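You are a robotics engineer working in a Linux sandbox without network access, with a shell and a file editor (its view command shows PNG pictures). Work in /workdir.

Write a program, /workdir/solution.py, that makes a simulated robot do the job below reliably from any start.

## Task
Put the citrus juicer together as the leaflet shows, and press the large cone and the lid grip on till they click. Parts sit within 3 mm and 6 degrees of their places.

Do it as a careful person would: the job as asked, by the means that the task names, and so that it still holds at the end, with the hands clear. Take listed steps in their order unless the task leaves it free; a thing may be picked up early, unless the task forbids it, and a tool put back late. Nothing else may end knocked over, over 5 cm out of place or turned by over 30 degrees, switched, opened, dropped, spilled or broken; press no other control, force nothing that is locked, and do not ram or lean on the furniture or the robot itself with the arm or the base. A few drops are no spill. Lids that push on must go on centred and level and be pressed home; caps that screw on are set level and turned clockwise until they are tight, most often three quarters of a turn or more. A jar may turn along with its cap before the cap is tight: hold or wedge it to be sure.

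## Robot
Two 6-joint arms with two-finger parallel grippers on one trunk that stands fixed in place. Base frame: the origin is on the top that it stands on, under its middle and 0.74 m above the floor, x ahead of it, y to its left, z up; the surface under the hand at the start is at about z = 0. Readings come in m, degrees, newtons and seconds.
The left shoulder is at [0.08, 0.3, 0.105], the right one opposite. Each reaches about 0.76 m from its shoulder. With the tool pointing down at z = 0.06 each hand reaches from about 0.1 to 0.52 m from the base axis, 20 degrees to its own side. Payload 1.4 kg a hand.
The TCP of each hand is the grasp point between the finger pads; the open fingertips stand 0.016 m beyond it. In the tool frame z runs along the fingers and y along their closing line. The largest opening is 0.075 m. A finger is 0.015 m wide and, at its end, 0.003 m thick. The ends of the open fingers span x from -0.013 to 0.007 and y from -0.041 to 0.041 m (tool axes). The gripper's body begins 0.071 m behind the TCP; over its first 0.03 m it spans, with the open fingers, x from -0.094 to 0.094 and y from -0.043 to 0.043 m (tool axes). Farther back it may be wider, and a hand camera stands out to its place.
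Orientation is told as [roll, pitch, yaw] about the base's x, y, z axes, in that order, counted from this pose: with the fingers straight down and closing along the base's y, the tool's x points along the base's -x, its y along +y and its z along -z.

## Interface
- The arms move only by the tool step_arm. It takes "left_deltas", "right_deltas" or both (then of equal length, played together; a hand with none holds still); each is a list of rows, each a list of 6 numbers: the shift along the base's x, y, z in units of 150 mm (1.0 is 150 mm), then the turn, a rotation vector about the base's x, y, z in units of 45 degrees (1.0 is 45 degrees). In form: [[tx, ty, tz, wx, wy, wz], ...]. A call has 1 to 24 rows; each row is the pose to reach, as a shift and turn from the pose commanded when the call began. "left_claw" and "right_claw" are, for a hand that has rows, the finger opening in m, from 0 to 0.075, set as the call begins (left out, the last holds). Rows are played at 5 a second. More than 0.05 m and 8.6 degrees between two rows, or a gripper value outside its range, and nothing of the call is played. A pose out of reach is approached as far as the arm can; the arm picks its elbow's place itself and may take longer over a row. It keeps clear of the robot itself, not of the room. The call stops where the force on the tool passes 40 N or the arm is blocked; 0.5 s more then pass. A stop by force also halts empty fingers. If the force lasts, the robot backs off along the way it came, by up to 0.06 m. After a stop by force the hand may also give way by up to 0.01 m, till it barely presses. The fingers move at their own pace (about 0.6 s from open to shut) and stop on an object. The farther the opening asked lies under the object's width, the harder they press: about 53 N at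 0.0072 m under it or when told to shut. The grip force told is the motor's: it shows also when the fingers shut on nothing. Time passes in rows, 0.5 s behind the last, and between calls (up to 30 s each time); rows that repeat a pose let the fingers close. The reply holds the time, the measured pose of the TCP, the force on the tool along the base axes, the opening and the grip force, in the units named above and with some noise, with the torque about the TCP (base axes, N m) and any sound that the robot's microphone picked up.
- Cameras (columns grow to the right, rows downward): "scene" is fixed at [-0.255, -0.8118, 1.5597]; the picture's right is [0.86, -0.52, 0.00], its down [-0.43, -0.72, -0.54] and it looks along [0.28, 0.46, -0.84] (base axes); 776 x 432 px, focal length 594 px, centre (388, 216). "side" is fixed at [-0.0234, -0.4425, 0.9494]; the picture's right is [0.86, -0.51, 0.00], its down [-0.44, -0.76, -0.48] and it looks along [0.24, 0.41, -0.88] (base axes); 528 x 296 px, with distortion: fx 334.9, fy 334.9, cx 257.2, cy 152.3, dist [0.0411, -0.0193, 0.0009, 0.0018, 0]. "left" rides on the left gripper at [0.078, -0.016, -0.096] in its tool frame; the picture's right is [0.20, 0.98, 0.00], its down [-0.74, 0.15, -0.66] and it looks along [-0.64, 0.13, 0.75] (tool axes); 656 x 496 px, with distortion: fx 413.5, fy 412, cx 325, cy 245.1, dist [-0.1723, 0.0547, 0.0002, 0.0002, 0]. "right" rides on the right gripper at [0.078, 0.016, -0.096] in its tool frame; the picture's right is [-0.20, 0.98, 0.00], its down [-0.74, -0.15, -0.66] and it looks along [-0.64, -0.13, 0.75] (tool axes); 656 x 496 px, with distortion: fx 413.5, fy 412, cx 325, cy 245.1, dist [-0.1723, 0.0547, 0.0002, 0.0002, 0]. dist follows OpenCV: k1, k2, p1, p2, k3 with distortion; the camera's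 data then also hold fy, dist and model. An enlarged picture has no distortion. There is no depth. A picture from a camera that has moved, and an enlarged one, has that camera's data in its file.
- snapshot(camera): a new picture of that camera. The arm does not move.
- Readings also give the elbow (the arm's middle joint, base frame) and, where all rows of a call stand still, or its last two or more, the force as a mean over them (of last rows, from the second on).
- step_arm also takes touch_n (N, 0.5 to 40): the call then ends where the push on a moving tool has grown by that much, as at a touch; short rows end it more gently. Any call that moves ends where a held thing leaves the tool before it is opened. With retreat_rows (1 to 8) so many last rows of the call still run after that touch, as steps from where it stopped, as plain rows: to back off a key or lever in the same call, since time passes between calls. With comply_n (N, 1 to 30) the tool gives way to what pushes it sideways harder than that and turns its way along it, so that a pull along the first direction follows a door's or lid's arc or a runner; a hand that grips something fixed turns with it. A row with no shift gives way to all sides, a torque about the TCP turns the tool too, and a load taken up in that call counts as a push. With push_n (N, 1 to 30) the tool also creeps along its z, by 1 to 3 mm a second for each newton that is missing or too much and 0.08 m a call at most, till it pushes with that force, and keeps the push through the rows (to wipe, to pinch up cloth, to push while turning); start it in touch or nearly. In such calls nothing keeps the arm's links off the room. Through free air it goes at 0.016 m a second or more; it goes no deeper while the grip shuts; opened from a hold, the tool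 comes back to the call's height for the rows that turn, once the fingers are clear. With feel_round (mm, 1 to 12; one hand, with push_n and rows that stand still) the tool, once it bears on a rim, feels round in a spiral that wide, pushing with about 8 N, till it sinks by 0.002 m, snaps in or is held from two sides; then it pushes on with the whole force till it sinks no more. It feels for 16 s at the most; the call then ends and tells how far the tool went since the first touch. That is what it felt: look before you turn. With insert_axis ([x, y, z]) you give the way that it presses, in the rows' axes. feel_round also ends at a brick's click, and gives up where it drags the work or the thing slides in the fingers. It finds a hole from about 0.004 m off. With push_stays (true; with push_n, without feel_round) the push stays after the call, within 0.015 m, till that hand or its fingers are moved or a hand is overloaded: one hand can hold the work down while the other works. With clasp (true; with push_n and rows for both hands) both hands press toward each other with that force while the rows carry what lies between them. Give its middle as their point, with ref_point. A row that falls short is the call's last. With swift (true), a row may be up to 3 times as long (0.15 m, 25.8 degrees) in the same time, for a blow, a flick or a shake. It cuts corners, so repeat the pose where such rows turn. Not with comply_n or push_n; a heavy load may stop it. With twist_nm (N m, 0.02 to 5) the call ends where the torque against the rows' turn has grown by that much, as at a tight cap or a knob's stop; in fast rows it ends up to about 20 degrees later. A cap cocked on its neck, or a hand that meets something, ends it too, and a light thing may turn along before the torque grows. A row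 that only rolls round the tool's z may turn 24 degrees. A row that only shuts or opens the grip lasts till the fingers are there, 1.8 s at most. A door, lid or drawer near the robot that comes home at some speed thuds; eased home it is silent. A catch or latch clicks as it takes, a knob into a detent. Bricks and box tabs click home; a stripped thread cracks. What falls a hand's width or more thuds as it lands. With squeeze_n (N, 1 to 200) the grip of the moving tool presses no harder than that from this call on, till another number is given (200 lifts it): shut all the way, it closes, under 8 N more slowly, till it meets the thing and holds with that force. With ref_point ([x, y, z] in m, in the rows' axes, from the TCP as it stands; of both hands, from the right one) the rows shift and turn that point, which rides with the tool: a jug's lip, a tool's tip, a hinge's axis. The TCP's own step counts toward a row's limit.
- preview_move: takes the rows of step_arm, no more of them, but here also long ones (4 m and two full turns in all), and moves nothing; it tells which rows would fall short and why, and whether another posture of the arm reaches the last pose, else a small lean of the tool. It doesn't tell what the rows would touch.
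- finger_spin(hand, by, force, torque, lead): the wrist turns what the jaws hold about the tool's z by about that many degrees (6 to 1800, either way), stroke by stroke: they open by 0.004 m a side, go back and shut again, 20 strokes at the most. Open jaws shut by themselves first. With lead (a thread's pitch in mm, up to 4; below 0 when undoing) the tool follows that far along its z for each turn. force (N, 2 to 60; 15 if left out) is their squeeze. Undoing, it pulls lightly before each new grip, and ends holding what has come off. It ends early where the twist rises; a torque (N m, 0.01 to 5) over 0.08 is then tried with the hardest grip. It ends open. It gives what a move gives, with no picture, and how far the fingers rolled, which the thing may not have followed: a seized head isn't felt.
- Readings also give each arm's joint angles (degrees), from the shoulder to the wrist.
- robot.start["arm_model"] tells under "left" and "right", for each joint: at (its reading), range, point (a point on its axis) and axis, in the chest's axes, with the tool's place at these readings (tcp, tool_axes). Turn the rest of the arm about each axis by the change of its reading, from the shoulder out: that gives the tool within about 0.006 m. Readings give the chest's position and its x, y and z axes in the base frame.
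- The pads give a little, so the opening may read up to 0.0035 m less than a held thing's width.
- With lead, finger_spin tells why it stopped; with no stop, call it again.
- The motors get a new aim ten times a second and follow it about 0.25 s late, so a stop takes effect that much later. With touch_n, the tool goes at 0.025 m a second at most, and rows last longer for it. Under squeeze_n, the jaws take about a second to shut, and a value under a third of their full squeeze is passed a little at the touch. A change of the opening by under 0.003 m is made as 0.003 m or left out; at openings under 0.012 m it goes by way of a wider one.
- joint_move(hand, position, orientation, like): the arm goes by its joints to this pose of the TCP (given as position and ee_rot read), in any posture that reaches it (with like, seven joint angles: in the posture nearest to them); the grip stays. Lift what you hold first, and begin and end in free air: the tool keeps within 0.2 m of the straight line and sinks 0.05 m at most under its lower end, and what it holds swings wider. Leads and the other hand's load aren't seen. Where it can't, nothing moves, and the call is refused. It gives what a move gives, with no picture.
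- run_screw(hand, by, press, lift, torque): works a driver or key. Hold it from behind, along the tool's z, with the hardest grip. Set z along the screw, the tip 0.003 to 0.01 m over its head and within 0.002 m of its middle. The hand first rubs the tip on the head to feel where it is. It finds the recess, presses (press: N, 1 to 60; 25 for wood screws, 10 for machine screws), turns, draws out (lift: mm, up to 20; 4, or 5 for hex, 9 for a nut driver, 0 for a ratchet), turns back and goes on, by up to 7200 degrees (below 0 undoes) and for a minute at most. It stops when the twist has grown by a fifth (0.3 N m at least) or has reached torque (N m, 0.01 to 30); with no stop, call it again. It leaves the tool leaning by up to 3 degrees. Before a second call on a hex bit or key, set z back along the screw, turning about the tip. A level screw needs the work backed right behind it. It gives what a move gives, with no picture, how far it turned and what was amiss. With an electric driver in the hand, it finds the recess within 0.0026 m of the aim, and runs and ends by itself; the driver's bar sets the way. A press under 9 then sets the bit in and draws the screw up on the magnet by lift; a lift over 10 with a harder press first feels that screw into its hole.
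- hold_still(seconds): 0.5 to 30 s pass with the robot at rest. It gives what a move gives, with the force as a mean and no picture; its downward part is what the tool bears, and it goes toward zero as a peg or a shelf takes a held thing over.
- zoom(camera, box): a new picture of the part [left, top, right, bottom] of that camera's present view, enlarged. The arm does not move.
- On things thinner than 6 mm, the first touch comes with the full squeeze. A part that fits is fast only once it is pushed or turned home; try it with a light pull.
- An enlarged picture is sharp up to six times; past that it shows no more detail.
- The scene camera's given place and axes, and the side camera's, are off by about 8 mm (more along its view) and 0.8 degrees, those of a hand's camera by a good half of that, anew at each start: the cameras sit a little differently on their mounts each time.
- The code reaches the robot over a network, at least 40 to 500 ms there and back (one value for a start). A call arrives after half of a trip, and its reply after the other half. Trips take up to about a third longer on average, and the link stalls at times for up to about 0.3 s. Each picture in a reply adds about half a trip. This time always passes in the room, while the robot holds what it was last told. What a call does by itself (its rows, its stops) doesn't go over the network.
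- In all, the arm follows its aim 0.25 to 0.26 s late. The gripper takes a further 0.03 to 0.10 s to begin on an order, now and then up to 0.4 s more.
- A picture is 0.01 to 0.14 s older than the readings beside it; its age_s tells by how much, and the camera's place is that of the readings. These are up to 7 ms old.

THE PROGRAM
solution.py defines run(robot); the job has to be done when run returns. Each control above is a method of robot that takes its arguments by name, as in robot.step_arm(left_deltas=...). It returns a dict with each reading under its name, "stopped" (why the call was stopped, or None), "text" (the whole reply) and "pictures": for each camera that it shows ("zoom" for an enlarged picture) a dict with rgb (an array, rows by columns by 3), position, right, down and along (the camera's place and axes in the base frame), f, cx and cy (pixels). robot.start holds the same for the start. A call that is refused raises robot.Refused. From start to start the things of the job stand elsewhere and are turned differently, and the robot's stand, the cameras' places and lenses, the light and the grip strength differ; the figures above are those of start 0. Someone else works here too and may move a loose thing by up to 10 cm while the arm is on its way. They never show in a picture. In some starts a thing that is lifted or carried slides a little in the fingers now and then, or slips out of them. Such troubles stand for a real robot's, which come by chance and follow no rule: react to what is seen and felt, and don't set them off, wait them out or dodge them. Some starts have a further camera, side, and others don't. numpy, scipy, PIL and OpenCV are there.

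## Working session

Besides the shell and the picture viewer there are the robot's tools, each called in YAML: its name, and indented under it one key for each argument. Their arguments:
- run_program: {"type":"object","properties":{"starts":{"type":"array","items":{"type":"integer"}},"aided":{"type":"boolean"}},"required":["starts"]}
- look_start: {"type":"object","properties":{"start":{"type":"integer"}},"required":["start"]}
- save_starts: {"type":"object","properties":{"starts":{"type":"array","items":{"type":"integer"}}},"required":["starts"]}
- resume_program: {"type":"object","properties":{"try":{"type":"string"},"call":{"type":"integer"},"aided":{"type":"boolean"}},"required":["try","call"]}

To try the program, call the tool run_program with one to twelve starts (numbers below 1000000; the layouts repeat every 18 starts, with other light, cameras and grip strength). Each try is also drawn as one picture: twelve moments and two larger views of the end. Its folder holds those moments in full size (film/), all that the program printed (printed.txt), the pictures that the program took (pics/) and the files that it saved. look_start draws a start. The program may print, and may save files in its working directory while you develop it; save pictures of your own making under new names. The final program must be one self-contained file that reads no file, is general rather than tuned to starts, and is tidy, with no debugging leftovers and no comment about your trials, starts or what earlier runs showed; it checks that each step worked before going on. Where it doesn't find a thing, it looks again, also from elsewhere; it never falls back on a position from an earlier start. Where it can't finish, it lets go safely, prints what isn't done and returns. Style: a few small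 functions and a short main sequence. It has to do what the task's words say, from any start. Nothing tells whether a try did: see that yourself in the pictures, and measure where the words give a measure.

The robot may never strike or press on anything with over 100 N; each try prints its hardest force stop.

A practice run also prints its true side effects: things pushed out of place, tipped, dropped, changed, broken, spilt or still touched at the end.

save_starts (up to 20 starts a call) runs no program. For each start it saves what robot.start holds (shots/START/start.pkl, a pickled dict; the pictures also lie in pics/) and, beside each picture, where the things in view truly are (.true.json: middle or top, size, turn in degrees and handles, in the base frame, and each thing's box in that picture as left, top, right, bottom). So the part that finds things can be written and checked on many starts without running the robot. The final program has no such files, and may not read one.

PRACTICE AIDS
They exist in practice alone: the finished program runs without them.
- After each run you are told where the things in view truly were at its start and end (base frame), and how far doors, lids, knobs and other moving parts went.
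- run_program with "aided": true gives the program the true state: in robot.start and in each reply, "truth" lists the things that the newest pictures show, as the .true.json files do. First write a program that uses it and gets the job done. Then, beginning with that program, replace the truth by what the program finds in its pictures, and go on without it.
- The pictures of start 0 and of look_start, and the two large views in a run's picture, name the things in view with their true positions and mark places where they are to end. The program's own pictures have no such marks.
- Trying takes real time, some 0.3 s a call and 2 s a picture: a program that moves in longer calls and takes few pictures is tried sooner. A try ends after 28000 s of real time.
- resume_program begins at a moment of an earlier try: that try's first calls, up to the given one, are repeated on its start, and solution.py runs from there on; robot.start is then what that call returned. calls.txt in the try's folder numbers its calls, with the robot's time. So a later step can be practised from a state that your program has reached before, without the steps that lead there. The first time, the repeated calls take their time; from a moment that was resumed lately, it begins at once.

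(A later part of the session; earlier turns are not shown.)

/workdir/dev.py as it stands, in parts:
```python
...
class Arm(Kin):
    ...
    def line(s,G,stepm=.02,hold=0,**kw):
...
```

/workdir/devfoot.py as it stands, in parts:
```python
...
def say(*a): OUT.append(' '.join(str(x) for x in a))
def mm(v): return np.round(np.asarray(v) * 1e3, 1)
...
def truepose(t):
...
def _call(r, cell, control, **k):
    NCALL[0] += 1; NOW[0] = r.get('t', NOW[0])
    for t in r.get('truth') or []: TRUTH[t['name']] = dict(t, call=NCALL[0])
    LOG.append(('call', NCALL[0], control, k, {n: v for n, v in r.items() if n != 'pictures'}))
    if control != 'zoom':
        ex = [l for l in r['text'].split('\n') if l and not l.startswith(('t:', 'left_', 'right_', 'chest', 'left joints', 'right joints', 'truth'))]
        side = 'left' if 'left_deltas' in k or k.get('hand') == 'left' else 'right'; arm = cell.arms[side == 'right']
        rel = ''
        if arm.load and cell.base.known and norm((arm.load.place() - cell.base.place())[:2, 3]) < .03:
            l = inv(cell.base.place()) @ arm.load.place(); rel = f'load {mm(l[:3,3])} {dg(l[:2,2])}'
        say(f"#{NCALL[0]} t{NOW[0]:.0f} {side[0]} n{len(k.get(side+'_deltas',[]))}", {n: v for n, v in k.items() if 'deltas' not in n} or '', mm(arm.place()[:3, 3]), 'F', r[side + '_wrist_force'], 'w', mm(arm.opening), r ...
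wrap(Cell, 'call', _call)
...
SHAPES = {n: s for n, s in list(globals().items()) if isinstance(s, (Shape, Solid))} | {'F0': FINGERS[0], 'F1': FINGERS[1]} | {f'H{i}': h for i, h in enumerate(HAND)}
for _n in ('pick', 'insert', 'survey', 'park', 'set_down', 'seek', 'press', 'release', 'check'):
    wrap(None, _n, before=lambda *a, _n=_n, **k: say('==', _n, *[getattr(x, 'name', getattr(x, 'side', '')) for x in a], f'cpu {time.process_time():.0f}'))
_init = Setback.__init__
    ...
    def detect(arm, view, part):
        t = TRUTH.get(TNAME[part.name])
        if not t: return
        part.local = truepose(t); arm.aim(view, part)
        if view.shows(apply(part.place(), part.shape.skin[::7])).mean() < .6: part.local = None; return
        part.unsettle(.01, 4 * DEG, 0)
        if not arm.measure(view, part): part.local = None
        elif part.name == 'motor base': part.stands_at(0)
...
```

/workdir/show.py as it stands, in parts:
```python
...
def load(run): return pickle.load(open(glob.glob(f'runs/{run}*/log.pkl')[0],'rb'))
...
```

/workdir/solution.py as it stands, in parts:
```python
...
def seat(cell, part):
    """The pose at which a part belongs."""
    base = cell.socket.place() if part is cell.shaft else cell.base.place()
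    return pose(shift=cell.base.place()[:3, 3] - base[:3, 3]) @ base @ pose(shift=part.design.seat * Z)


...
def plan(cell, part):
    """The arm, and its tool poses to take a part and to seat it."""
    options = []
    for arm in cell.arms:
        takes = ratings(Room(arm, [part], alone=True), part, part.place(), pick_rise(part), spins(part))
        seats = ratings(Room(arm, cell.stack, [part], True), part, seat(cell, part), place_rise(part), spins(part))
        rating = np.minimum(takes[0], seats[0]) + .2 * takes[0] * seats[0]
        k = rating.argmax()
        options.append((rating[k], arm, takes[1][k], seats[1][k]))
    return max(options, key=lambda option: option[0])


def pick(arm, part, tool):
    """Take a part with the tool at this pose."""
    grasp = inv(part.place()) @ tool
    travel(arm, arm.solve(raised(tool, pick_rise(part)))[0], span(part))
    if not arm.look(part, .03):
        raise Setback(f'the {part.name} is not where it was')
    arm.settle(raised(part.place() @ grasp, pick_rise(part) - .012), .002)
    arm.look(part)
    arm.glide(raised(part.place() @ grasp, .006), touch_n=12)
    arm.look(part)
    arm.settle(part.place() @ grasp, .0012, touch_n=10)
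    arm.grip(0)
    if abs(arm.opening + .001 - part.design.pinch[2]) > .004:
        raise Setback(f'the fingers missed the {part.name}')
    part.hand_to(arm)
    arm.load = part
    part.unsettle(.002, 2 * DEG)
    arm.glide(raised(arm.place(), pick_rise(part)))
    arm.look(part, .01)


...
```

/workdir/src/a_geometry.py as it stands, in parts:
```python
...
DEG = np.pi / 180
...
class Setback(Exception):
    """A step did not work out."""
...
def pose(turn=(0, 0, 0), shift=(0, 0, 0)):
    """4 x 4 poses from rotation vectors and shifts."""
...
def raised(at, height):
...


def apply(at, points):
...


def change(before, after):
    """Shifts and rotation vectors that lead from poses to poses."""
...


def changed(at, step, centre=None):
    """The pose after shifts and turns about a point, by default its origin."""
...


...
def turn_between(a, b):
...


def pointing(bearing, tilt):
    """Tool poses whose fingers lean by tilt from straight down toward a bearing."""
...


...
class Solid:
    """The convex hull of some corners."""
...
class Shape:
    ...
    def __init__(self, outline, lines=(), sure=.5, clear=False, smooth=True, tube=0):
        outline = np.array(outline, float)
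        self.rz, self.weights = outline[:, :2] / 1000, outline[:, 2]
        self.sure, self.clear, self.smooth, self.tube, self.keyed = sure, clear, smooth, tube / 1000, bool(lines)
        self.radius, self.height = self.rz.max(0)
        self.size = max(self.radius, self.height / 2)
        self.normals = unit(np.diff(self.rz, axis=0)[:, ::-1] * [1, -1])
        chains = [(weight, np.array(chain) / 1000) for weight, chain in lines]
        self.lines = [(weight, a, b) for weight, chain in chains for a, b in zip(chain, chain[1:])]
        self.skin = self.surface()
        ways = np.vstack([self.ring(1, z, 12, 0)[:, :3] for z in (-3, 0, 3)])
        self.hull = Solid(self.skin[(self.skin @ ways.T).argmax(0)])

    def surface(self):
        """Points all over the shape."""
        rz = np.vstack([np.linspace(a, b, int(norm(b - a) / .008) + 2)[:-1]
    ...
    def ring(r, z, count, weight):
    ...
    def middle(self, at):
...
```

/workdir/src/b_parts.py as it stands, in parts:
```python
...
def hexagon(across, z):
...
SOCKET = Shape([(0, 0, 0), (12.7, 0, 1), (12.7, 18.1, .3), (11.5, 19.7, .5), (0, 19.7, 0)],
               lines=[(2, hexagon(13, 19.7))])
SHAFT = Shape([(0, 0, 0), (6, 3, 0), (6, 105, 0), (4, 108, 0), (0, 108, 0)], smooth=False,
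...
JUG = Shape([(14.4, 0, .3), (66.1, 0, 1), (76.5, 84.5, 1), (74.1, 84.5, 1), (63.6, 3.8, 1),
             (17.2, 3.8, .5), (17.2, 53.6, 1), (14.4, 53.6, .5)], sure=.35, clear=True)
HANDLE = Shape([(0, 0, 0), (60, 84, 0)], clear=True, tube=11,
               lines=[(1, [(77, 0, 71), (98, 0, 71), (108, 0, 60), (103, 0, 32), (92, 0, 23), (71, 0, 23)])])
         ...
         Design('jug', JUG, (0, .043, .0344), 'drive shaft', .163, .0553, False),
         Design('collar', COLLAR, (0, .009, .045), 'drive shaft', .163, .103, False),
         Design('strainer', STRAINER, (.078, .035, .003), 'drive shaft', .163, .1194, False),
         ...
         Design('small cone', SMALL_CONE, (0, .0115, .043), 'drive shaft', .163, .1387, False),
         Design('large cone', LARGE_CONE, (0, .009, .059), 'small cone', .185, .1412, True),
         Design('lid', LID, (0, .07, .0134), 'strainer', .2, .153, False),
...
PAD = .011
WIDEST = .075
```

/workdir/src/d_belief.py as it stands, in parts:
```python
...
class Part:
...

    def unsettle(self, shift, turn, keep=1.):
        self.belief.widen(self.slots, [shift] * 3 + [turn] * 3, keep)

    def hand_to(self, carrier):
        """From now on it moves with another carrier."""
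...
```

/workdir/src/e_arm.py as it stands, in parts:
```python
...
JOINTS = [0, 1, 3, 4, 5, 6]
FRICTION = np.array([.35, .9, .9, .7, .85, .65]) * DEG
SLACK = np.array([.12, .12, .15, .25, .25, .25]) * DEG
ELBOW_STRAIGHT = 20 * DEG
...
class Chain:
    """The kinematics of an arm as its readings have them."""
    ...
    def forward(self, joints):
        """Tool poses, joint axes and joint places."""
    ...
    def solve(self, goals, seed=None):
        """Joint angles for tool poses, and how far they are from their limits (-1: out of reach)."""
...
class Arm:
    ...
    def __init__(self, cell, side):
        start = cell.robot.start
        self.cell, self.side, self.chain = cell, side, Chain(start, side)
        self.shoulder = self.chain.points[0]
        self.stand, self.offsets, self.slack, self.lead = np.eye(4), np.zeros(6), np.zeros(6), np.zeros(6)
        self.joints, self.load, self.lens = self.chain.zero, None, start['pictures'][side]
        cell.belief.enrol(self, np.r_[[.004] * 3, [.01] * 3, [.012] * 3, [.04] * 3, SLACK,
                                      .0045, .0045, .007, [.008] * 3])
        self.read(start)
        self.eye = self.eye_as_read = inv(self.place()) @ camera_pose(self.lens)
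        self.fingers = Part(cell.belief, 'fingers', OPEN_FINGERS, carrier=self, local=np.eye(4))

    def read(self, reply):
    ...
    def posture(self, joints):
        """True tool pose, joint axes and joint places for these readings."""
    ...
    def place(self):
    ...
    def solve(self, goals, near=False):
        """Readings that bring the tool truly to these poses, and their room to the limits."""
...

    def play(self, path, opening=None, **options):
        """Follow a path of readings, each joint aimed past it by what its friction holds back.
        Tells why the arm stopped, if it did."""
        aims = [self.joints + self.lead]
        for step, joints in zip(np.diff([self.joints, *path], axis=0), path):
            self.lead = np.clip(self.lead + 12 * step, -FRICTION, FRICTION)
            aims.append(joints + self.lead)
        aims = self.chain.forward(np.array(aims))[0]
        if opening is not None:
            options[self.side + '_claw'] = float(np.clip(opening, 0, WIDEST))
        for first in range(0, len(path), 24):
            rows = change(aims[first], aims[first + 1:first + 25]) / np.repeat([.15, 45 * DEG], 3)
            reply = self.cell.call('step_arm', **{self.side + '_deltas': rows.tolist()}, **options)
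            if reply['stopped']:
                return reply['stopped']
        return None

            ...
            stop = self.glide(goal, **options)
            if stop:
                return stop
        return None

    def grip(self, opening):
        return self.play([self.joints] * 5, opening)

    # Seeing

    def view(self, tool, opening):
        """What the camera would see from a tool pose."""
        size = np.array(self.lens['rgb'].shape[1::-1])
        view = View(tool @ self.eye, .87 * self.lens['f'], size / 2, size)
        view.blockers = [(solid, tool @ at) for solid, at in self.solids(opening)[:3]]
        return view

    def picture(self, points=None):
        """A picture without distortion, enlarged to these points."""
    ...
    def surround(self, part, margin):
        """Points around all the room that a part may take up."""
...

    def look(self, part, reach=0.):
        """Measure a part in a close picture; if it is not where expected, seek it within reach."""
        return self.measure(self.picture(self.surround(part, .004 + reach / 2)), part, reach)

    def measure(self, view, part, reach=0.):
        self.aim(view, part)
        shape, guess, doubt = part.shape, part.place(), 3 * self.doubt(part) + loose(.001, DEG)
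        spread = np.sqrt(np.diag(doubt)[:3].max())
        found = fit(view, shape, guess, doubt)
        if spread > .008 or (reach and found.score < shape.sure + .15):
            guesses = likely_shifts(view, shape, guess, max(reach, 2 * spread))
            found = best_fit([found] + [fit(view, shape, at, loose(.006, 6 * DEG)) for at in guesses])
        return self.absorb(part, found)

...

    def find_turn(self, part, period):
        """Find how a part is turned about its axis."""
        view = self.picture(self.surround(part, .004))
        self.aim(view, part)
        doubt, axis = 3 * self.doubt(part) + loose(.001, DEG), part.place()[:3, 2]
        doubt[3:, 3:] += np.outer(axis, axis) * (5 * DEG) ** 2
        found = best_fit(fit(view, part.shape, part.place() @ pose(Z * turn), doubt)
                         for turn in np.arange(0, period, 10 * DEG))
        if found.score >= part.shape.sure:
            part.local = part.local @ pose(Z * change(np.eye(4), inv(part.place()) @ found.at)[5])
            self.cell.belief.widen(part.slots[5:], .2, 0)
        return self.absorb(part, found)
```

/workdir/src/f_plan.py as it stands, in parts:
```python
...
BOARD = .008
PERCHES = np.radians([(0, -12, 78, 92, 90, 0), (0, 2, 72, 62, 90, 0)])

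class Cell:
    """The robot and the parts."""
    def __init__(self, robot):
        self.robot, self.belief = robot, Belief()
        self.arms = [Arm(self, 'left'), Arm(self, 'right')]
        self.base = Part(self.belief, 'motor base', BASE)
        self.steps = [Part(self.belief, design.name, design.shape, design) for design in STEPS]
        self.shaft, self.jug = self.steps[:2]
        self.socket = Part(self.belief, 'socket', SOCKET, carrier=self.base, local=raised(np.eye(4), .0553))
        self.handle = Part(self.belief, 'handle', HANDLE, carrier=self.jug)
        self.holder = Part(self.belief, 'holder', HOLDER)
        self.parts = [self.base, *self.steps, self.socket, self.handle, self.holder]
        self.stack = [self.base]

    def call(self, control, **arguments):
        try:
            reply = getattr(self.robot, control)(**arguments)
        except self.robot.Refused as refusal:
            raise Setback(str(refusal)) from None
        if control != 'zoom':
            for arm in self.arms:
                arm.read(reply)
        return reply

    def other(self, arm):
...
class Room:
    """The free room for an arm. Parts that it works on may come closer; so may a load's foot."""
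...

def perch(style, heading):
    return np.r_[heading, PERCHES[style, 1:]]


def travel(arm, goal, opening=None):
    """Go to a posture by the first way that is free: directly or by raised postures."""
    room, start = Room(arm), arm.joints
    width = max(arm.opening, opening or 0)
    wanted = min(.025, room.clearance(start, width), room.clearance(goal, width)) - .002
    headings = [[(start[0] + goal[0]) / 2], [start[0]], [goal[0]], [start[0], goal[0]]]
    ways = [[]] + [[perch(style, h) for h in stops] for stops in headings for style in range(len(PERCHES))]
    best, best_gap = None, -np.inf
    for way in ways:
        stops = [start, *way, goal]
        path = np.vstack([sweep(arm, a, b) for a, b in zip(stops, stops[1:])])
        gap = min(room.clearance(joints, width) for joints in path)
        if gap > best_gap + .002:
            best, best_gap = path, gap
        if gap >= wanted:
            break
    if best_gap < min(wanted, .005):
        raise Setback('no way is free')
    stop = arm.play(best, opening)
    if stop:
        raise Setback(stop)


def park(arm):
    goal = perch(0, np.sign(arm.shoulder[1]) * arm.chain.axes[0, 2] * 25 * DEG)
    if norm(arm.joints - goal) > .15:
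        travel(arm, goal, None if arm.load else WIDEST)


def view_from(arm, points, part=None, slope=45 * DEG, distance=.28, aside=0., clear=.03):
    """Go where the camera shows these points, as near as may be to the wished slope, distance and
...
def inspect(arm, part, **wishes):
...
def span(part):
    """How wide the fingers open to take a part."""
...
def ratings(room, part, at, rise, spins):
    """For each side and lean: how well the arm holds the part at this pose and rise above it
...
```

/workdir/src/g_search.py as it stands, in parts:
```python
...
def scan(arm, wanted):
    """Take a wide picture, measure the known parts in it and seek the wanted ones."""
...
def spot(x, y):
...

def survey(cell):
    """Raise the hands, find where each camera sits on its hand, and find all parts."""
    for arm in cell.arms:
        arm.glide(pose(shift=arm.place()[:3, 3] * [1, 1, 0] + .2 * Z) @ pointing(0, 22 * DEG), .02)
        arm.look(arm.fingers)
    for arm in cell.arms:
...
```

```bash
cd /workdir && grep -n "^   p" runs/009*/out.txt | awk '{print $2,$3,$4,$5}' | grep -E "jug|small" | tr '\n' ';'; sed -n 391,408p runs/009*/out.txt | cut -c1-160; sed -n 146,160p runs/009*/out.txt | cut -c1-160;  python show.py 009 2 640 109r 110r
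```

```text
p4 l jug: ok;p5 l small cone:;p7 l small cone:;p19 l jug: ok;p51 l jug: ok;p52 l jug: ok;p53 l jug: ok;p54 l jug: ok;p57 r jug: ok;p60 l jug: NO;p63 r jug: ok;p66 l jug: NO;p69 r jug: ok;p72 l jug: NO;p75 r jug: NO;p78 l jug: NO;p163 l small cone:;p164 l small cone:;p165 l small cone:;p166 l small cone:;== pick left small cone  cpu 51
#332 t504 l n24 {'left_claw': 0.063} [ 138.8 -107.1  161.4] F [-0.1, -0.3, 1.5] w 62.6   
#333 t506 l n5 {'left_claw': 0.063} [ 143.6 -116.1   77.4] F [-0.9, -0.4, 1.5] w 62.6   
   p163 l small cone: ok 0.78 n179 inn [0.8 0.2 0.8] 0.8 sd 2.1 err [-3.4 -3.4 -1.4] tilt 0.1/0
#335 t508 l n2  [ 147.4 -115.9   68.9] F [0.0, -2.6, 1.7] w 62.6   
   p164 l small cone: ok 0.77 n179 inn [-0.   0.9  0.3] 0.4 sd 1.1 err [-3.4 -3.4 -1.3] tilt 0.2/0
#337 t511 l n5 {'touch_n': 12} [ 145.6 -114.9   25.4] F [1.3, -0.1, 1.0] w 62.6   
   p165 l small cone: ok 0.72 n177 inn [-1.5  0.2 -0.2] 0.2 sd 1.3 err [-3.5 -3.4 -1.4] tilt 0.3/0
#339 t513 l n2 {'touch_n': 10} [ 144.1 -117.    21.2] F [0.3, 0.6, 0.8] w 62.6   
#340 t515 l n2 {'touch_n': 10} [ 148.5 -117.5   20.4] F [-2.1, 4.6, -0.5] w 62.6   
#341 t516 l n2 {'touch_n': 10} [ 143.8 -115.5   18.1] F [0.0, -1.4, 4.1] w 62.6   
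#342 t518 l n2 {'touch_n': 10} [ 148.7 -118.6   22.3] F [-1.2, 0.7, -0.4] w 62.6   
#343 t520 l n5 {'left_claw': 0.0} [ 150.1 -118.5   22.5] F [-0.5, -0.7, 0.7] w 39.5   
#344 t522 l n6  [ 150.2 -119.4   76.8] F [-0.1, -0.4, -2.8] w 39.5   
   p166 l small cone: ok 0.71 n152 inn [3.  1.5 0.1] 0.8 sd 2.4 err [-2.2 -4.   0.5] tilt 2.0/1
== insert  left small cone  cpu 52
#346 t526 l n24  [166.7 -32.8 185.7] F [0.1, -0.3, -2.0] w 0.0  stopped in row 8 (left hand): the held thing left the tool; the commanded pose is now the measur
!! SETBACK stopped in row 8 (left hand): the held thing left the tool; the commanded pose is now the measured one
#102 t164 l n2  [277.5 337.1 120.8] F [1.7, 1.3, 2.2] w 53.9   
#103 t165 l n2  [277.  340.5 114.5] F [-2.0, -0.9, -2.9] w 53.9   
#104 t167 l n2  [277.4 336.8 121.8] F [-0.3, 0.9, -2.4] w 53.9   
   p52 l jug: ok 0.46 n356 inn [-1.  -0.2  1.5] 0.3 sd 1.4 err [-4.5  1.   2.4] tilt 0.6/0
#106 t171 l n6 {'touch_n': 12} [273.1 340.   65.1] F [0.1, -0.2, 2.1] w 53.9   
   p53 l jug: ok 0.44 n402 inn [ 2.  -0.5 -1.5] 0.3 sd 1.4 err [-4.8  1.2  2.5] tilt 0.6/0
#108 t173 l n2 {'touch_n': 10} [278.8 338.7  67.4] F [2.7, 0.2, 1.2] w 53.9   
#109 t174 l n2 {'touch_n': 10} [275.6 338.7  59.8] F [-0.3, -0.9, 1.0] w 53.9   
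#110 t176 l n2 {'touch_n': 10} [278.5 337.8  67. ] F [0.5, 0.7, -3.1] w 53.9   
#111 t178 l n2 {'touch_n': 10} [276.5 336.4  61.5] F [0.1, 0.9, 2.2] w 53.9   
#112 t180 l n5 {'left_claw': 0.0} [276.  336.9  61. ] F [0.2, -1.9, 2.3] w 34.7   
#113 t182 l n7  [272.9 337.7 121.4] F [-1.1, -1.4, -4.1] w 34.7   
   p54 l jug: ok 0.42 n397 inn [-1.6 -0.3 -1.2] 0.5 sd 2.7 err [-5.8  0.8  2.8] tilt 1.9/2
== insert  left jug  cpu 20
#115 t186 l n24  [265.7 243.8 267.8] F [-1.9, 2.5, -6.2] w 34.7   ['left hand out of reach, approached as far as the arm can: row 10 (row 10: joint 4 at its end
```

View /workdir/v/a.png

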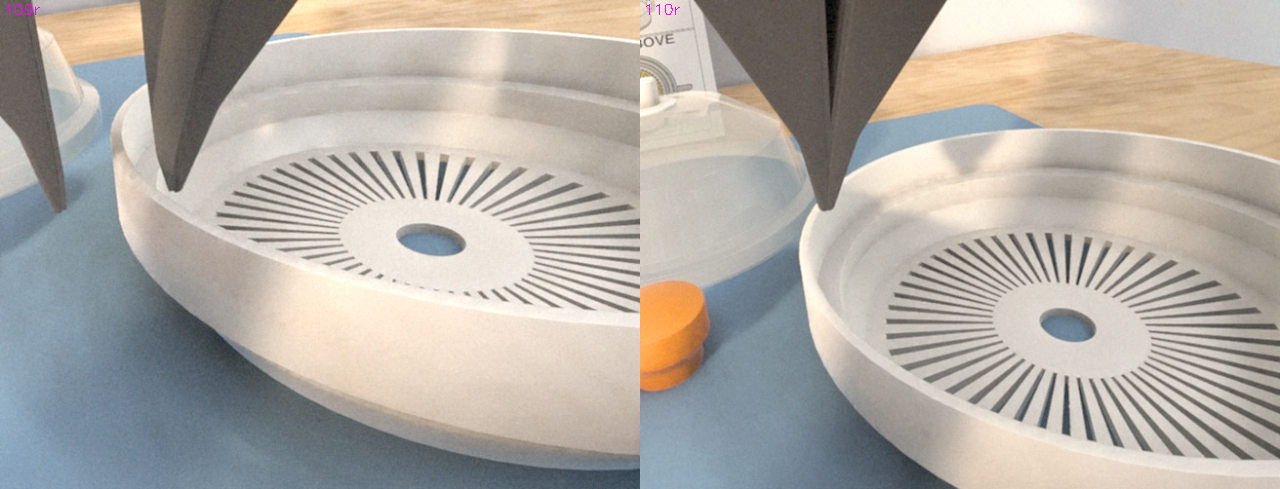

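```bash
cd /workdir && python - <<'E'
from fr import *
from scipy.optimize import least_squares
for run in (12,15):
  R=pickle.load(open(f'runs/010_start{run}/rec.pkl','rb')); st=pickle.load(open(f'runs/010_start{run}/log.pkl','rb'))[0][1]
  for s in('left',):
    ch=Chain(st,s); r=[o for o in R if o['s']==s][1:]
    D=np.array([o['c1']-o['q1'] for o in r]); W=np.array([o['W'] for o in r])
    A,res=np.linalg.lstsq(np.c_[D,np.ones(len(D))],W,rcond=None)[:2]; print(A.T, np.sqrt(res/len(D)))
    at,ax,pt=ch.forward(np.mean([o['q1'] for o in r],0)); J=np.c_[np.cross(ax,at[:3,3]-pt),ax]
    print('Jinv',-np.linalg.inv(J)); print('LS',-np.linalg.pinv(J[:,:3]))
L=pickle.load(open('runs/009_start12/log.pkl','rb'))
c=[e for e in L if e[0]=='call' and e[1]==346][0]; print({k:v for k,v in c[4].items() if k not in('truth','text')}); print(c[4]['text'][:600])
E
```

```text
[[-10.15 -90.77 108.96  19.9   -6.08   4.03   0.12]
 [ 74.11   1.02  -0.95  -2.13   1.26   6.44   0.02]
 [ -8.27  -8.31 128.26  -1.8   -5.4   -1.5    0.01]
 [  0.7    0.09   0.05   0.19  -3.02   1.48   0.  ]
 [ -0.06   0.11  -0.22  -3.34  -0.35  -0.12  -0.  ]
 [ -0.09   0.26   0.02   0.2   -1.37  -2.32   0.  ]] [0.86 0.47 0.8  0.02 0.02 0.02]
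Jinv [[-0.01 -3.86  4.15 -0.29 -0.   -0.01]
 [ 3.13 -0.    0.    0.02  1.48  2.76]
 [-0.   -0.88  5.02 -4.13  0.   -0.  ]
 [-0.52  0.   -0.01  0.01 -1.13  0.01]
 [-0.   -0.96  1.34 -1.38 -0.    0.  ]
 [-0.12 -0.01  0.01 -0.01 -0.53 -0.99]]
LS [[-0.   -1.84  1.34  2.59  0.   -0.  ]
 [ 2.27 -0.01  0.01  0.01 -1.05  0.28]
 [-0.    1.88  1.17 -0.18 -0.    0.  ]]
[[  1.2  -95.18 106.79  13.69   5.36   4.38   0.28]
 [ 81.65   1.74   2.36  -1.73   3.94   6.09   0.05]
 [ -0.75  -8.1  130.49   0.95   4.29   5.63   0.25]
 [  0.15  -0.31   0.02   0.26  -2.8    1.63   0.  ]
 [ -0.15   0.4   -0.18  -3.22  -0.14  -0.04   0.01]
 [  0.37  -0.21  -0.47  -0.05  -1.42  -2.15   0.  ]] [0.9  0.58 0.83 0.02 0.02 0.02]
Jinv [[-0.   -3.85  4.09 -0.25 -0.   -0.  ]
 [ 3.15 -0.    0.    0.    1.5   2.78]
 [-0.   -0.87  4.99 -4.12  0.   -0.  ]
 [-0.53  0.   -0.    0.   -1.13  0.01]
 [-0.   -0.96  1.33 -1.37 -0.    0.  ]
 [-0.13 -0.    0.   -0.   -0.53 -0.99]]
LS [[-0.   -1.85  1.34  2.6   0.    0.  ]
 [ 2.27 -0.    0.    0.   -1.06  0.28]
 [-0.    1.89  1.17 -0.19 -0.    0.  ]]
{'stopped': 'stopped in row 8 (left hand): the held thing left the tool; the commanded pose is now the measured one', 't': 525.6, 'left_position': [0.1715, -0.0422, 0.1948], 'left_ee_rot': [0.6, -26.6, -73.5], 'left_wrist_force': [0.1, -0.3, -2.0], 'left_torque': [-0.05, -0.03, -0.02], 'left_grip_width': 0.0, 'left_grasp_force': 39.5, 'left_joint angles': [72.0, 5.9, 0.0, 83.7, 63.8, 89.9, -1.3], 'left_elbow': [0.0749, 0.2551, 0.368], 'right_position': [0.2699, -0.3629, 0.2723], 'right_ee_rot': [0.4, -25.0, -16.6], 'right_wrist_force': [-1.0, 0.6, -2.0], 'right_torque': [-0.02, -0.05, 0.02], 'right_grip_width': 0.0745, 'right_grasp_force': 0.1, 'right_joint angles': [-17.1, -14.7, 0.0, 82.4, 87.2, 89.4, -0.4], 'right_elbow':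 [0.0151, -0.286, 0.3599], "left joints allow a turn about the tool's z of": [120.0, -120.0], 'chest position': [-0.0, 0.0001, 0.105], 'chest axes': [[1.0, 0.0, 0.0], [0.0, 1.0, 0.0], [0.0, 0.0, 1.0]], 'heard': 'thud', 'stopped in row 8 (left hand)': 'the held thing left the tool; the commanded pose is now the measured one'}
t: 525.6
left_position: [0.1715, -0.0422, 0.1948]
left_ee_rot: [0.6, -26.6, -73.5]
left_wrist_force: [0.1, -0.3, -2.0]
left_torque: [-0.05, -0.03, -0.02]
left_grip_width: 0.0
left_grasp_force: 39.5
left_joint angles: [72.0, 5.9, 0.0, 83.7, 63.8, 89.9, -1.3]
left_elbow: [0.0749, 0.2551, 0.368]
right_position: [0.2699, -0.3629, 0.2723]
right_ee_rot: [0.4, -25.0, -16.6]
right_wrist_force: [-1.0, 0.6, -2.0]
right_torque: [-0.02, -0.05, 0.02]
right_grip_width: 0.0745
right_grasp_force: 0.1
right_joint angles: [-17.1, -14.7, 0.0, 82.4, 87.2, 89.4, -0.4]
right_elbow: [0.0151, -0.286, 0.3599]
left joi
```

```bash
cd /workdir && grep -n "handle\|socket" runs/009*/out.txt | cut -c1-110 | head; python show.py 009 3 530 19 20 57 53 69 13
```

```text
36:   p10 l socket: ok 0.54 n276 inn [-0.1  0.   0.9] 1.3 sd 0.7  yaw 52.7/-7.0
69:   p18 r socket: ok 0.52 n277 inn [-0.1 -0.5  3.4] 0.8 sd 0.6  yaw 52.5/-7.0
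75:   p20 l handle: NO 0.38 n19 inn [ 0.1  0.  -0.4] 0.1 sd 1.1  yaw -145.6/-145.0
103:   p28 r socket: NO 0.49 n271 inn [ 0.1 -0.2  1.8] 0.8 sd 0.6  yaw 52.5/-7.0
106:   p31 l socket: ok 0.63 n194 inn [-0.2 -1.4  2.2] 0.3 sd 0.8  yaw 52.6/-7.0
113:   p34 r socket: NO 0.46 n271 inn [-0.  -0.5  1.6] 0.9 sd 0.6  yaw 52.7/-7.0
116:   p37 l socket: ok 0.51 n219 inn [ 0.2 -1.1  2. ] 0.4 sd 0.7  yaw 52.7/-7.0
126:   p40 r socket: NO 0.40 n237 inn [-0.5  0.2 -0.6] 0.6 sd 0.5  yaw 52.7/-7.0
129:   p43 l socket: NO 0.37 n245 inn [-0.1  0.8 -0. ] 0.6 sd 0.6  yaw 52.7/-7.0
134:   p46 r socket: NO 0.41 n238 inn [-0.5  0.3 -0.6] 0.6 sd 0.5  yaw 52.7/-7.0
```

View /workdir/v/a.png

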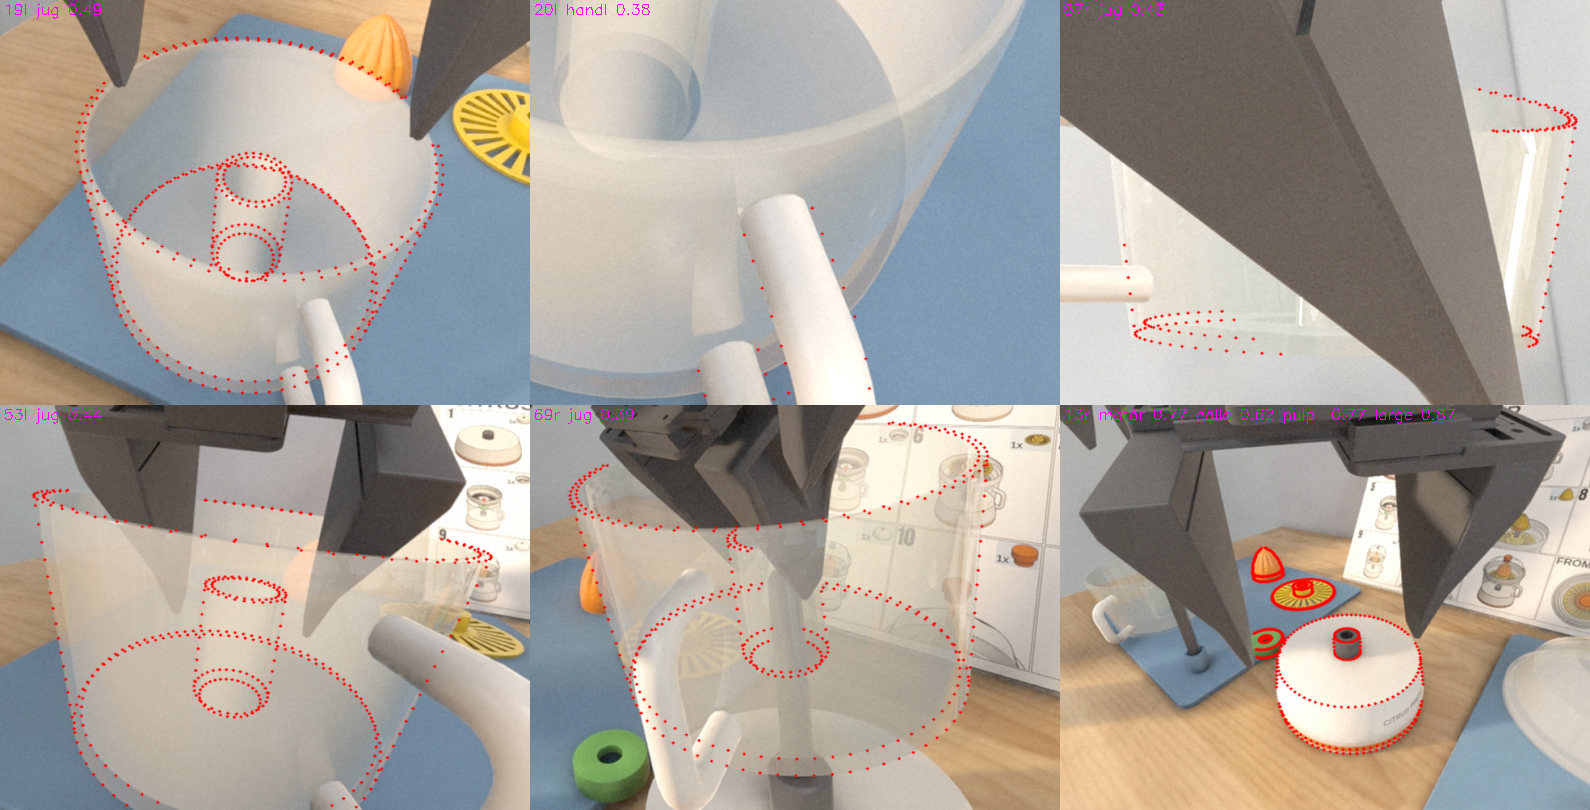

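```bash
cd /workdir
python - <<'E'
import re
p='src/e_arm.py'; s=open(p).read()
s=s.replace("FRICTION = np.array([.35, .9, .9, .7, .85, .65]) * DEG\n","FRICTION = np.array([.33, .8, .75, .7, .6, .55]) * DEG\nSTIFFNESS = np.array([80, 80, 80, 10, 10, 10])\n")
s=s.replace("""        self.stand, self.offsets, self.slack, self.lead = np.eye(4), np.zeros(6), np.zeros(6), np.zeros(6)
""","""        self.stand, self.offsets, self.slack = np.eye(4), np.zeros(6), np.zeros(6)
""")
s=s.replace("""        self.read(start)
""","""        self.read(start)
        self.aimed = self.joints
""")
a=s.index("    def play(self"); b=s.index("    # Seeing")
s=s[:a]+'''    def command(self, aims, opening=None, **options):
        """Send the joints' aims, one for each row."""
        aims = np.clip(aims, *(self.chain.limits + [DEG / 2, -DEG / 2]).T)
        if opening is not None:
            options[self.side + '_claw'] = float(np.clip(opening, 0, WIDEST))
        for rows in np.array_split(aims, (len(aims) + 23) // 24):
            poses = self.chain.forward(np.vstack([self.aimed, rows]))[0]
            deltas = change(poses[0], poses[1:]) / np.repeat([.15, 45 * DEG], 3)
            reply = self.cell.call('step_arm', **{self.side + '_deltas': deltas.tolist()}, **options)
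            stop = reply['stopped'] or ('out of reach' in reply['text'] and 'a pose is out of reach')
            self.aimed = self.joints if stop else rows[-1]
            if self.load and self.opening < .6 * self.load.design.pinch[2] - .001:
                part, self.load = self.load, None
                part.forget()
                raise Setback(f'the {part.name} slipped out')
            if stop:
                raise Setback(stop)

    def play(self, path, opening=None, **options):
        """Follow a path of readings, each joint aimed past it by what its friction holds back."""
        lead, aims = self.aimed - self.joints, []
        low, high = np.clip(lead, -1.4 * FRICTION, -FRICTION), np.clip(lead, FRICTION, 1.4 * FRICTION)
        for step, joints in zip(np.diff([self.joints, *path], axis=0), path):
            lead = np.clip(lead + 10 * step, low, high)
            aims.append(joints + lead)
        self.command(self.ramp(aims[0])[:-1] + aims, opening, **options)

    def ramp(self, aim):
        """Small steps from the last aim to another."""
        return list(np.linspace(self.aimed, aim, int(abs(aim - self.aimed).max() / (4 * DEG)) + 2)[1:])

    def trace(self, poses, **options):
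        path, room = self.solve(poses, near=True)
        if room[-1] < -.5:
            raise Setback('a pose is out of reach')
        self.play(path, **options)

    def glide(self, goal, stride=.012, **options):
        """Move the tool in a straight line."""
        step = change(self.place(), goal)
        count = int(max(norm(step[:3]) / stride, norm(step[3:]) / (3 * DEG))) + 2
        self.trace(changed(self.place(), np.outer(np.arange(1, count + 1) / count, step)), **options)

    def settle(self, goal, within):
        """Glide to a pose and correct what the joints' friction leaves."""
        for _ in range(6):
            if norm(change(self.place(), goal) * [1, 1, .7, .03, .03, .03]) < within:
                break
            self.glide(goal, .008)

    def grip(self, opening, **options):
        """Rest where the arm is, and move the fingers."""
        self.command(self.ramp(self.joints) + [self.joints] * 5, opening, **options)

    def bear_down(self, tool, force):
        """Push the pads straight down from a tool pose, by the give of the joints."""
        joints = self.solve(tool, near=True)[0]
        _, axes, points = self.posture(joints)
        torques = np.cross(axes, apply(tool, PAD * Z) - points) @ (-force * Z)
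        aim = joints + torques / STIFFNESS + np.clip(torques / STIFFNESS, -FRICTION, FRICTION)
        self.command(np.linspace(self.aimed, aim, 5)[[1, 2, 3, 4, 4]])

'''+s[b:]
a=s.index("    def look(self"); b=s.index("    def measure(self")
s=s[:a]+'''    def look(self, *parts, reach=0.):
        """Measure parts in one close picture, seeking them within reach of where they are expected.
        Tells whether it shows the last of them."""
        view = self.picture(np.vstack([self.surround(part, .004 + reach / 2) for part in parts]))
        return [self.measure(view, part, reach) for part in parts][-1]

'''+s[b:]
s=s.replace('''    def find_turn(self, part, period):
        """Find how a part is turned about its axis."""
        view = self.picture(self.surround(part, .004))
''','''    def find_turn(self, part, period):
        """Find how a part is turned about its axis."""
        view = self.picture(apply(part.place(), part.shape.envelope))
''')
open(p,'w').write(s)

p='src/a_geometry.py'; s=open(p).read()
s=s.replace("""        self.hull = Solid(self.skin[(self.skin @ ways.T).argmax(0)])
""","""        self.hull = Solid(self.skin[(self.skin @ ways.T).argmax(0)])
        self.envelope = np.vstack([self.ring(norm(self.skin[:, :2], axis=1).max() + .008, z, 12, 0)[:, :3]
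                                   for z in (-.008, self.height + .008)])
""")
open(p,'w').write(s)

p='src/d_belief.py'; s=open(p).read()
s=s.replace("""    def unsettle(self""","""    def forget(self):
        self.carrier = self.local = None

    def unsettle(self""")
open(p,'w').write(s)

p='src/f_plan.py'; s=open(p).read()
s=s.replace("PERCHES = np.radians([(0, -12, 78, 92, 90, 0), (0, 2, 72, 62, 90, 0)])","PERCHES = np.radians([(0, -15, 80, 80, 90, 0), (0, 2, 72, 62, 90, 0)])")
s=s.replace("        self.stack = [self.base]\n","        self.stack, self.clicks = [self.base], 0\n")
s=s.replace("""        if control != 'zoom':
""","""        self.clicks += 'click' in reply.get('heard', '')
        if control != 'zoom':
""")
a=s.index("    headings = "); b=s.index("    best, best_gap = None")
s=s[:a]+'''    ways = [[], [np.r_[start[0], goal[1:]]], [np.r_[goal[0], start[1:]]]]
    for headings in ([(start[0] + goal[0]) / 2], [start[0]], [goal[0]], [start[0], goal[0]]):
        ways += [[np.r_[heading, perch[1:]] for heading in headings] for perch in PERCHES]
'''+s[b:]
s=s.replace('''    stop = arm.play(best, opening)
    if stop:
        raise Setback(stop)
''','''    arm.play(best, opening)
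''')
s=s.replace('''def perch(style, heading):
    return np.r_[heading, PERCHES[style, 1:]]


''','')
s=s.replace("goal = perch(0, np.sign(arm.shoulder[1]) * arm.chain.axes[0, 2] * 25 * DEG)","goal = np.r_[np.sign(arm.shoulder[1]) * arm.chain.axes[0, 2] * 20 * DEG, PERCHES[0, 1:]]")
open(p,'w').write(s)

p='src/b_parts.py'; s=open(p).read()
s=s.replace("(14.4, 53.6, .5)], sure=.35,","(14.4, 53.6, .5)], sure=.3,")
s=s.replace("lines=[(2, hexagon(13, 19.7))])","lines=[(2, hexagon(13, 19.7))], sure=.35)")
s=s.replace("clear=True, tube=11,","clear=True, tube=11, sure=.3,")
s=s.replace("(0, .009, .045), 'drive shaft', .163, .103,","(0, .009, .045), 'drive shaft', .1565, .1022,")
open(p,'w').write(s)
E
cat > src/h_job.py <<'E'
# ---------------------------------------------------------------- the job

def spins(part):
    return np.arange(0, 360, 15) * DEG if not part.shape.keyed else np.arange(30, 360, 60) * DEG


def seat(cell, part):
    """The pose at which a part belongs."""
    turned = cell.socket.place() if part is cell.shaft else cell.base.place()
    return pose(shift=cell.base.place()[:3, 3] - turned[:3, 3]) @ turned @ pose(shift=part.design.seat * Z)


def on_base(cell, part):
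    """The part's pose in the base's frame."""
    return inv(cell.base.place()) @ part.place()


def pick_rise(part):
    return part.shape.height - part.design.pinch[1] + .025


def place_rise(part):
    return part.design.entry - part.design.seat + .015


def plan(cell, part):
    """The arm, and its tool poses to take a part and to seat it."""
    options = []
    for arm in cell.arms:
        takes = ratings(Room(arm, [part], alone=True), part, part.place(), pick_rise(part), spins(part))
        seats = ratings(Room(arm, cell.stack, [part], True), part, seat(cell, part), place_rise(part), spins(part))
        rating = np.minimum(takes[0], seats[0]) + .2 * takes[0] * seats[0]
        k = rating.argmax()
        options.append((rating[k], arm, takes[1][k], seats[1][k]))
    return max(options, key=lambda option: option[0])


def follow(arm, part):
    """Look at a part on the way to it, and make sure that it is still there."""
    before = part.middle()
    if not arm.look(part, reach=.03):
        part.forget()
        raise Setback(f'the {part.name} is not where it was')
    if norm(part.middle() - before) > .02:
        raise Setback(f'the {part.name} has been moved')


def pick(arm, part, tool):
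    """Take a part with the tool at this pose, and lift it."""
    grasp, rise = inv(part.place()) @ tool, pick_rise(part)
    travel(arm, arm.solve(raised(tool, rise))[0], span(part))
    follow(arm, part)
    arm.settle(raised(part.place() @ grasp, rise - .012), .003)
    follow(arm, part)
    arm.glide(raised(part.place() @ grasp, .005), .008)
    arm.look(part)
    arm.settle(part.place() @ grasp, .001)
    arm.grip(0, squeeze_n=SQUEEZE.get(part.name, 200))
    if abs(arm.opening + .001 - part.design.pinch[2]) > .004:
        raise Setback(f'the fingers missed the {part.name}')
    part.hand_to(arm)
    arm.load = part
    part.unsettle(.002, 2 * DEG)
    arm.glide(raised(arm.place(), rise), .008)
    arm.look(part, reach=.01)


SQUEEZE = {'small cone': 15, 'large cone': 200}


def over_seat(arm, height, tool=None):
    """The tool pose that holds the load on its host's axis, at a height over the base's foot."""
    cell, part = arm.cell, arm.load
    host, base, at = cell.host(part).place(), cell.base.place(), (arm.place() if tool is None else tool) @ part.local
    axis = base[:3, 2]
    point = host[:3, 3] + host[:3, 2] * (height - (host[:3, 3] - base[:3, 3]) @ axis)
    at = changed(at, np.r_[point - at[:3, 3], turn_between(at[:3, 2], axis)])
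    if part.shape.keyed:
        at = at @ pose(Z * ((change(at, host)[3:] @ axis + 30 * DEG) % (60 * DEG) - 30 * DEG))
    return at @ inv(part.local)


def watch(cell, part):
    """Measure a part and its host with both cameras. Tells whether one of them shows the part."""
    return any([arm.look(cell.host(part), part, reach=.005) for arm in cell.arms])


def line_up(arm):
    """Hold the load just over its host."""
    for gap, within in ((.006, .0015), (.004, .0008)):
        arm.load.unsettle(.001, DEG)
        watch(arm.cell, arm.load)
        arm.settle(over_seat(arm, arm.load.design.entry + gap), within)


def wiggle(arm, height):
    """Lead the load round its axis in widening circles while it bears on its host."""
    turn = np.linspace(0, 6 * np.pi, 24)
    rounds = np.c_[np.cos(turn), np.sin(turn), 0 * turn] * np.interp(turn, [0, 16, 19], [0, .0035, 0])[:, None]
    arm.trace(pose(shift=rounds) @ over_seat(arm, height - .006))


def lower(arm):
    """Lower the load along its host's axis as far as it goes easily. Tells the height reached."""
    cell, part, tried = arm.cell, arm.load, False
    while True:
        before = on_base(cell, part)[2, 3]
        arm.glide(over_seat(arm, max(before - .014, part.design.seat - .007)), .003)
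        height = on_base(cell, part)[2, 3]
        if before - height < .003:
            if tried or height < part.design.seat + .002:
                return height
            wiggle(arm, height)
        tried = before - height < .003


def press(arm):
    """Press the load down, harder and harder, till it clicks."""
    cell, tool, clicks = arm.cell, arm.place(), arm.cell.clicks
    for force in range(6, 40, 4):
        arm.bear_down(raised(tool, arm.place()[2, 3] - tool[2, 3]), force)
        if cell.clicks > clicks:
            break


def release(arm, carrier, rise):
    part, arm.load = arm.load, None
    part.hand_to(carrier)
    arm.grip(span(part))
    part.unsettle(.002, 2 * DEG)
    arm.glide(raised(arm.place(), rise), .008)


def insert(arm, tool):
    """Put the load onto the juicer."""
    cell, part, design = arm.cell, arm.load, arm.load.design
    travel(arm, arm.solve(over_seat(arm, design.entry + .015, tool))[0])
    points = np.vstack([apply(p.place(), p.shape.skin[::len(p.shape.skin) // 60]) for p in (part, cell.host(part))])
    view_from(cell.other(arm), points, part, slope=25 * DEG, distance=.3)
    cell.other(arm).look(cell.base, reach=.02)
    part.unsettle(.004, 5 * DEG)
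    watch(cell, part)
    clicks = cell.clicks
    for _ in range(3):
        line_up(arm)
        height = lower(arm)
        if height < max(design.entry - .01, design.seat + .003):
            break
        arm.glide(over_seat(arm, design.entry + .01), .006)
    watch(cell, part)
    if design.click and cell.clicks == clicks:
        press(arm)
        watch(cell, part)
    cell.stack.append(part)
    release(arm, cell.base, max(pick_rise(part), .185 - design.seat - design.pinch[1]))
    watch(cell, part)


def run(robot):
    cell = Cell(robot)
    survey(cell)
    for part in cell.steps:
        for _ in range(3):
            try:
                if not part.known:
                    seek(cell, [part])
                rating, arm, take, put = plan(cell, part)
                park(cell.other(arm))
                pick(arm, part, take)
                insert(arm, put)
                break
            except Setback as setback:
                print(setback)
                for arm in cell.arms:
                    if arm.load:
                        raise
                    arm.grip(min(arm.opening + .02, WIDEST))
                    arm.glide(raised(arm.place(), .03 * (arm.place()[2, 3] < .15)))
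    for arm in cell.arms:
        park(arm)


E
python - <<'E'
p='/workdir/src/g_search.py'; s=open(p).read()
a=s.index("def survey(cell)")
s=s[:a]+'''def seek(cell, wanted):
    """Look over the table from one place after another till the wanted parts are found."""
    for arm in cell.arms:
        park(cell.other(arm))
        for x, y in ((.38, .38), (.36, .2), (.3, .0), (.18, -.05)):
            if all(part.known for part in wanted):
                return
            if view_from(arm, spot(x, np.sign(arm.shoulder[1]) * y), slope=55 * DEG, distance=.38, clear=.1):
                scan(arm, wanted)
    if not all(part.known for part in wanted):
        raise Setback('not found')


def survey(cell):
    """Raise the hands, find where each camera sits on its hand, and find all parts."""
    for arm in cell.arms:
        arm.glide(pose(shift=arm.place()[:3, 3] * [1, 1, 0] + .2 * Z) @ pointing(0, 22 * DEG), .02)
        arm.look(arm.fingers)
    for arm in cell.arms:
        park(arm)
        arm.look(arm.fingers)
    seek(cell, [cell.base, *cell.steps])
    for arm in cell.arms[::-1]:
        park(cell.other(arm))
        for aside in (-30 * DEG, 30 * DEG):
            inspect(arm, cell.base, slope=(50 + aside / DEG / 2) * DEG, aside=aside)
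            arm.look(cell.base)
            scan(arm, [])
        arm.find_turn(cell.socket, 60 * DEG)
    cell.holder.local = pose(shift=cell.shaft.place()[:3, 3])
    cell.handle.local = np.eye(4)
    inspect(arm, cell.jug, distance=.35)
    arm.look(cell.jug)
    arm.find_turn(cell.handle, 2 * np.pi)
    inspect(arm, cell.shaft)
    arm.look(cell.shaft)
    arm.find_turn(cell.shaft, 60 * DEG)


'''
open(p,'w').write(s)
p='/workdir/devfoot.py'; s=open(p).read()
s=s.replace("""{n: v for n, v in k.items() if 'deltas' not in n} or '', mm(arm.place()[:3, 3]), 'F', r[side + '_wrist_force'], 'w', mm(arm.opening), rel, r['stopped'] or '', ex or '')""",
"""mm(arm.place()[:3, 3]), 'F', np.round(r[side + '_wrist_force']).astype(int), 'w', mm(arm.opening), rel, ex or '')""")
s=s.replace("('pick', 'insert', 'survey', 'park', 'set_down', 'seek', 'press', 'release', 'check')","('pick', 'insert', 'survey', 'set_down', 'seek', 'press', 'release', 'check', 'wiggle', 'lower', 'line_up')")
s=s.replace("getattr(x, 'name', getattr(x, 'side', '')) for x in a], f'cpu {time.process_time():.0f}'))","getattr(x, 'name', getattr(x, 'side', '')) for x in a]))")
s=s.replace("part.local = truepose(t); arm.aim(view, part)","part.local = truepose(t)\n        if t['tilt'] > 25: say('   lying', part.name, t); return part.forget()\n        arm.aim(view, part)")
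open(p,'w').write(s)
E
./mk.sh; python -c "
import pickle,glob
exec(''.join(open(f).read() for f in sorted(glob.glob('src/[a-f]_*.py'))))
ch=Chain(pickle.load(open('shots/0/start.pkl','rb')),'left')
for p in PERCHES: T=ch.forward(p)[0]; print(T[:3,3].round(3), np.degrees(np.arccos(-T[2,2])))
"
```

```text
[0.31  0.3   0.296] 35.00645675661478
[0.444 0.3   0.291] 44.00645673669942
```

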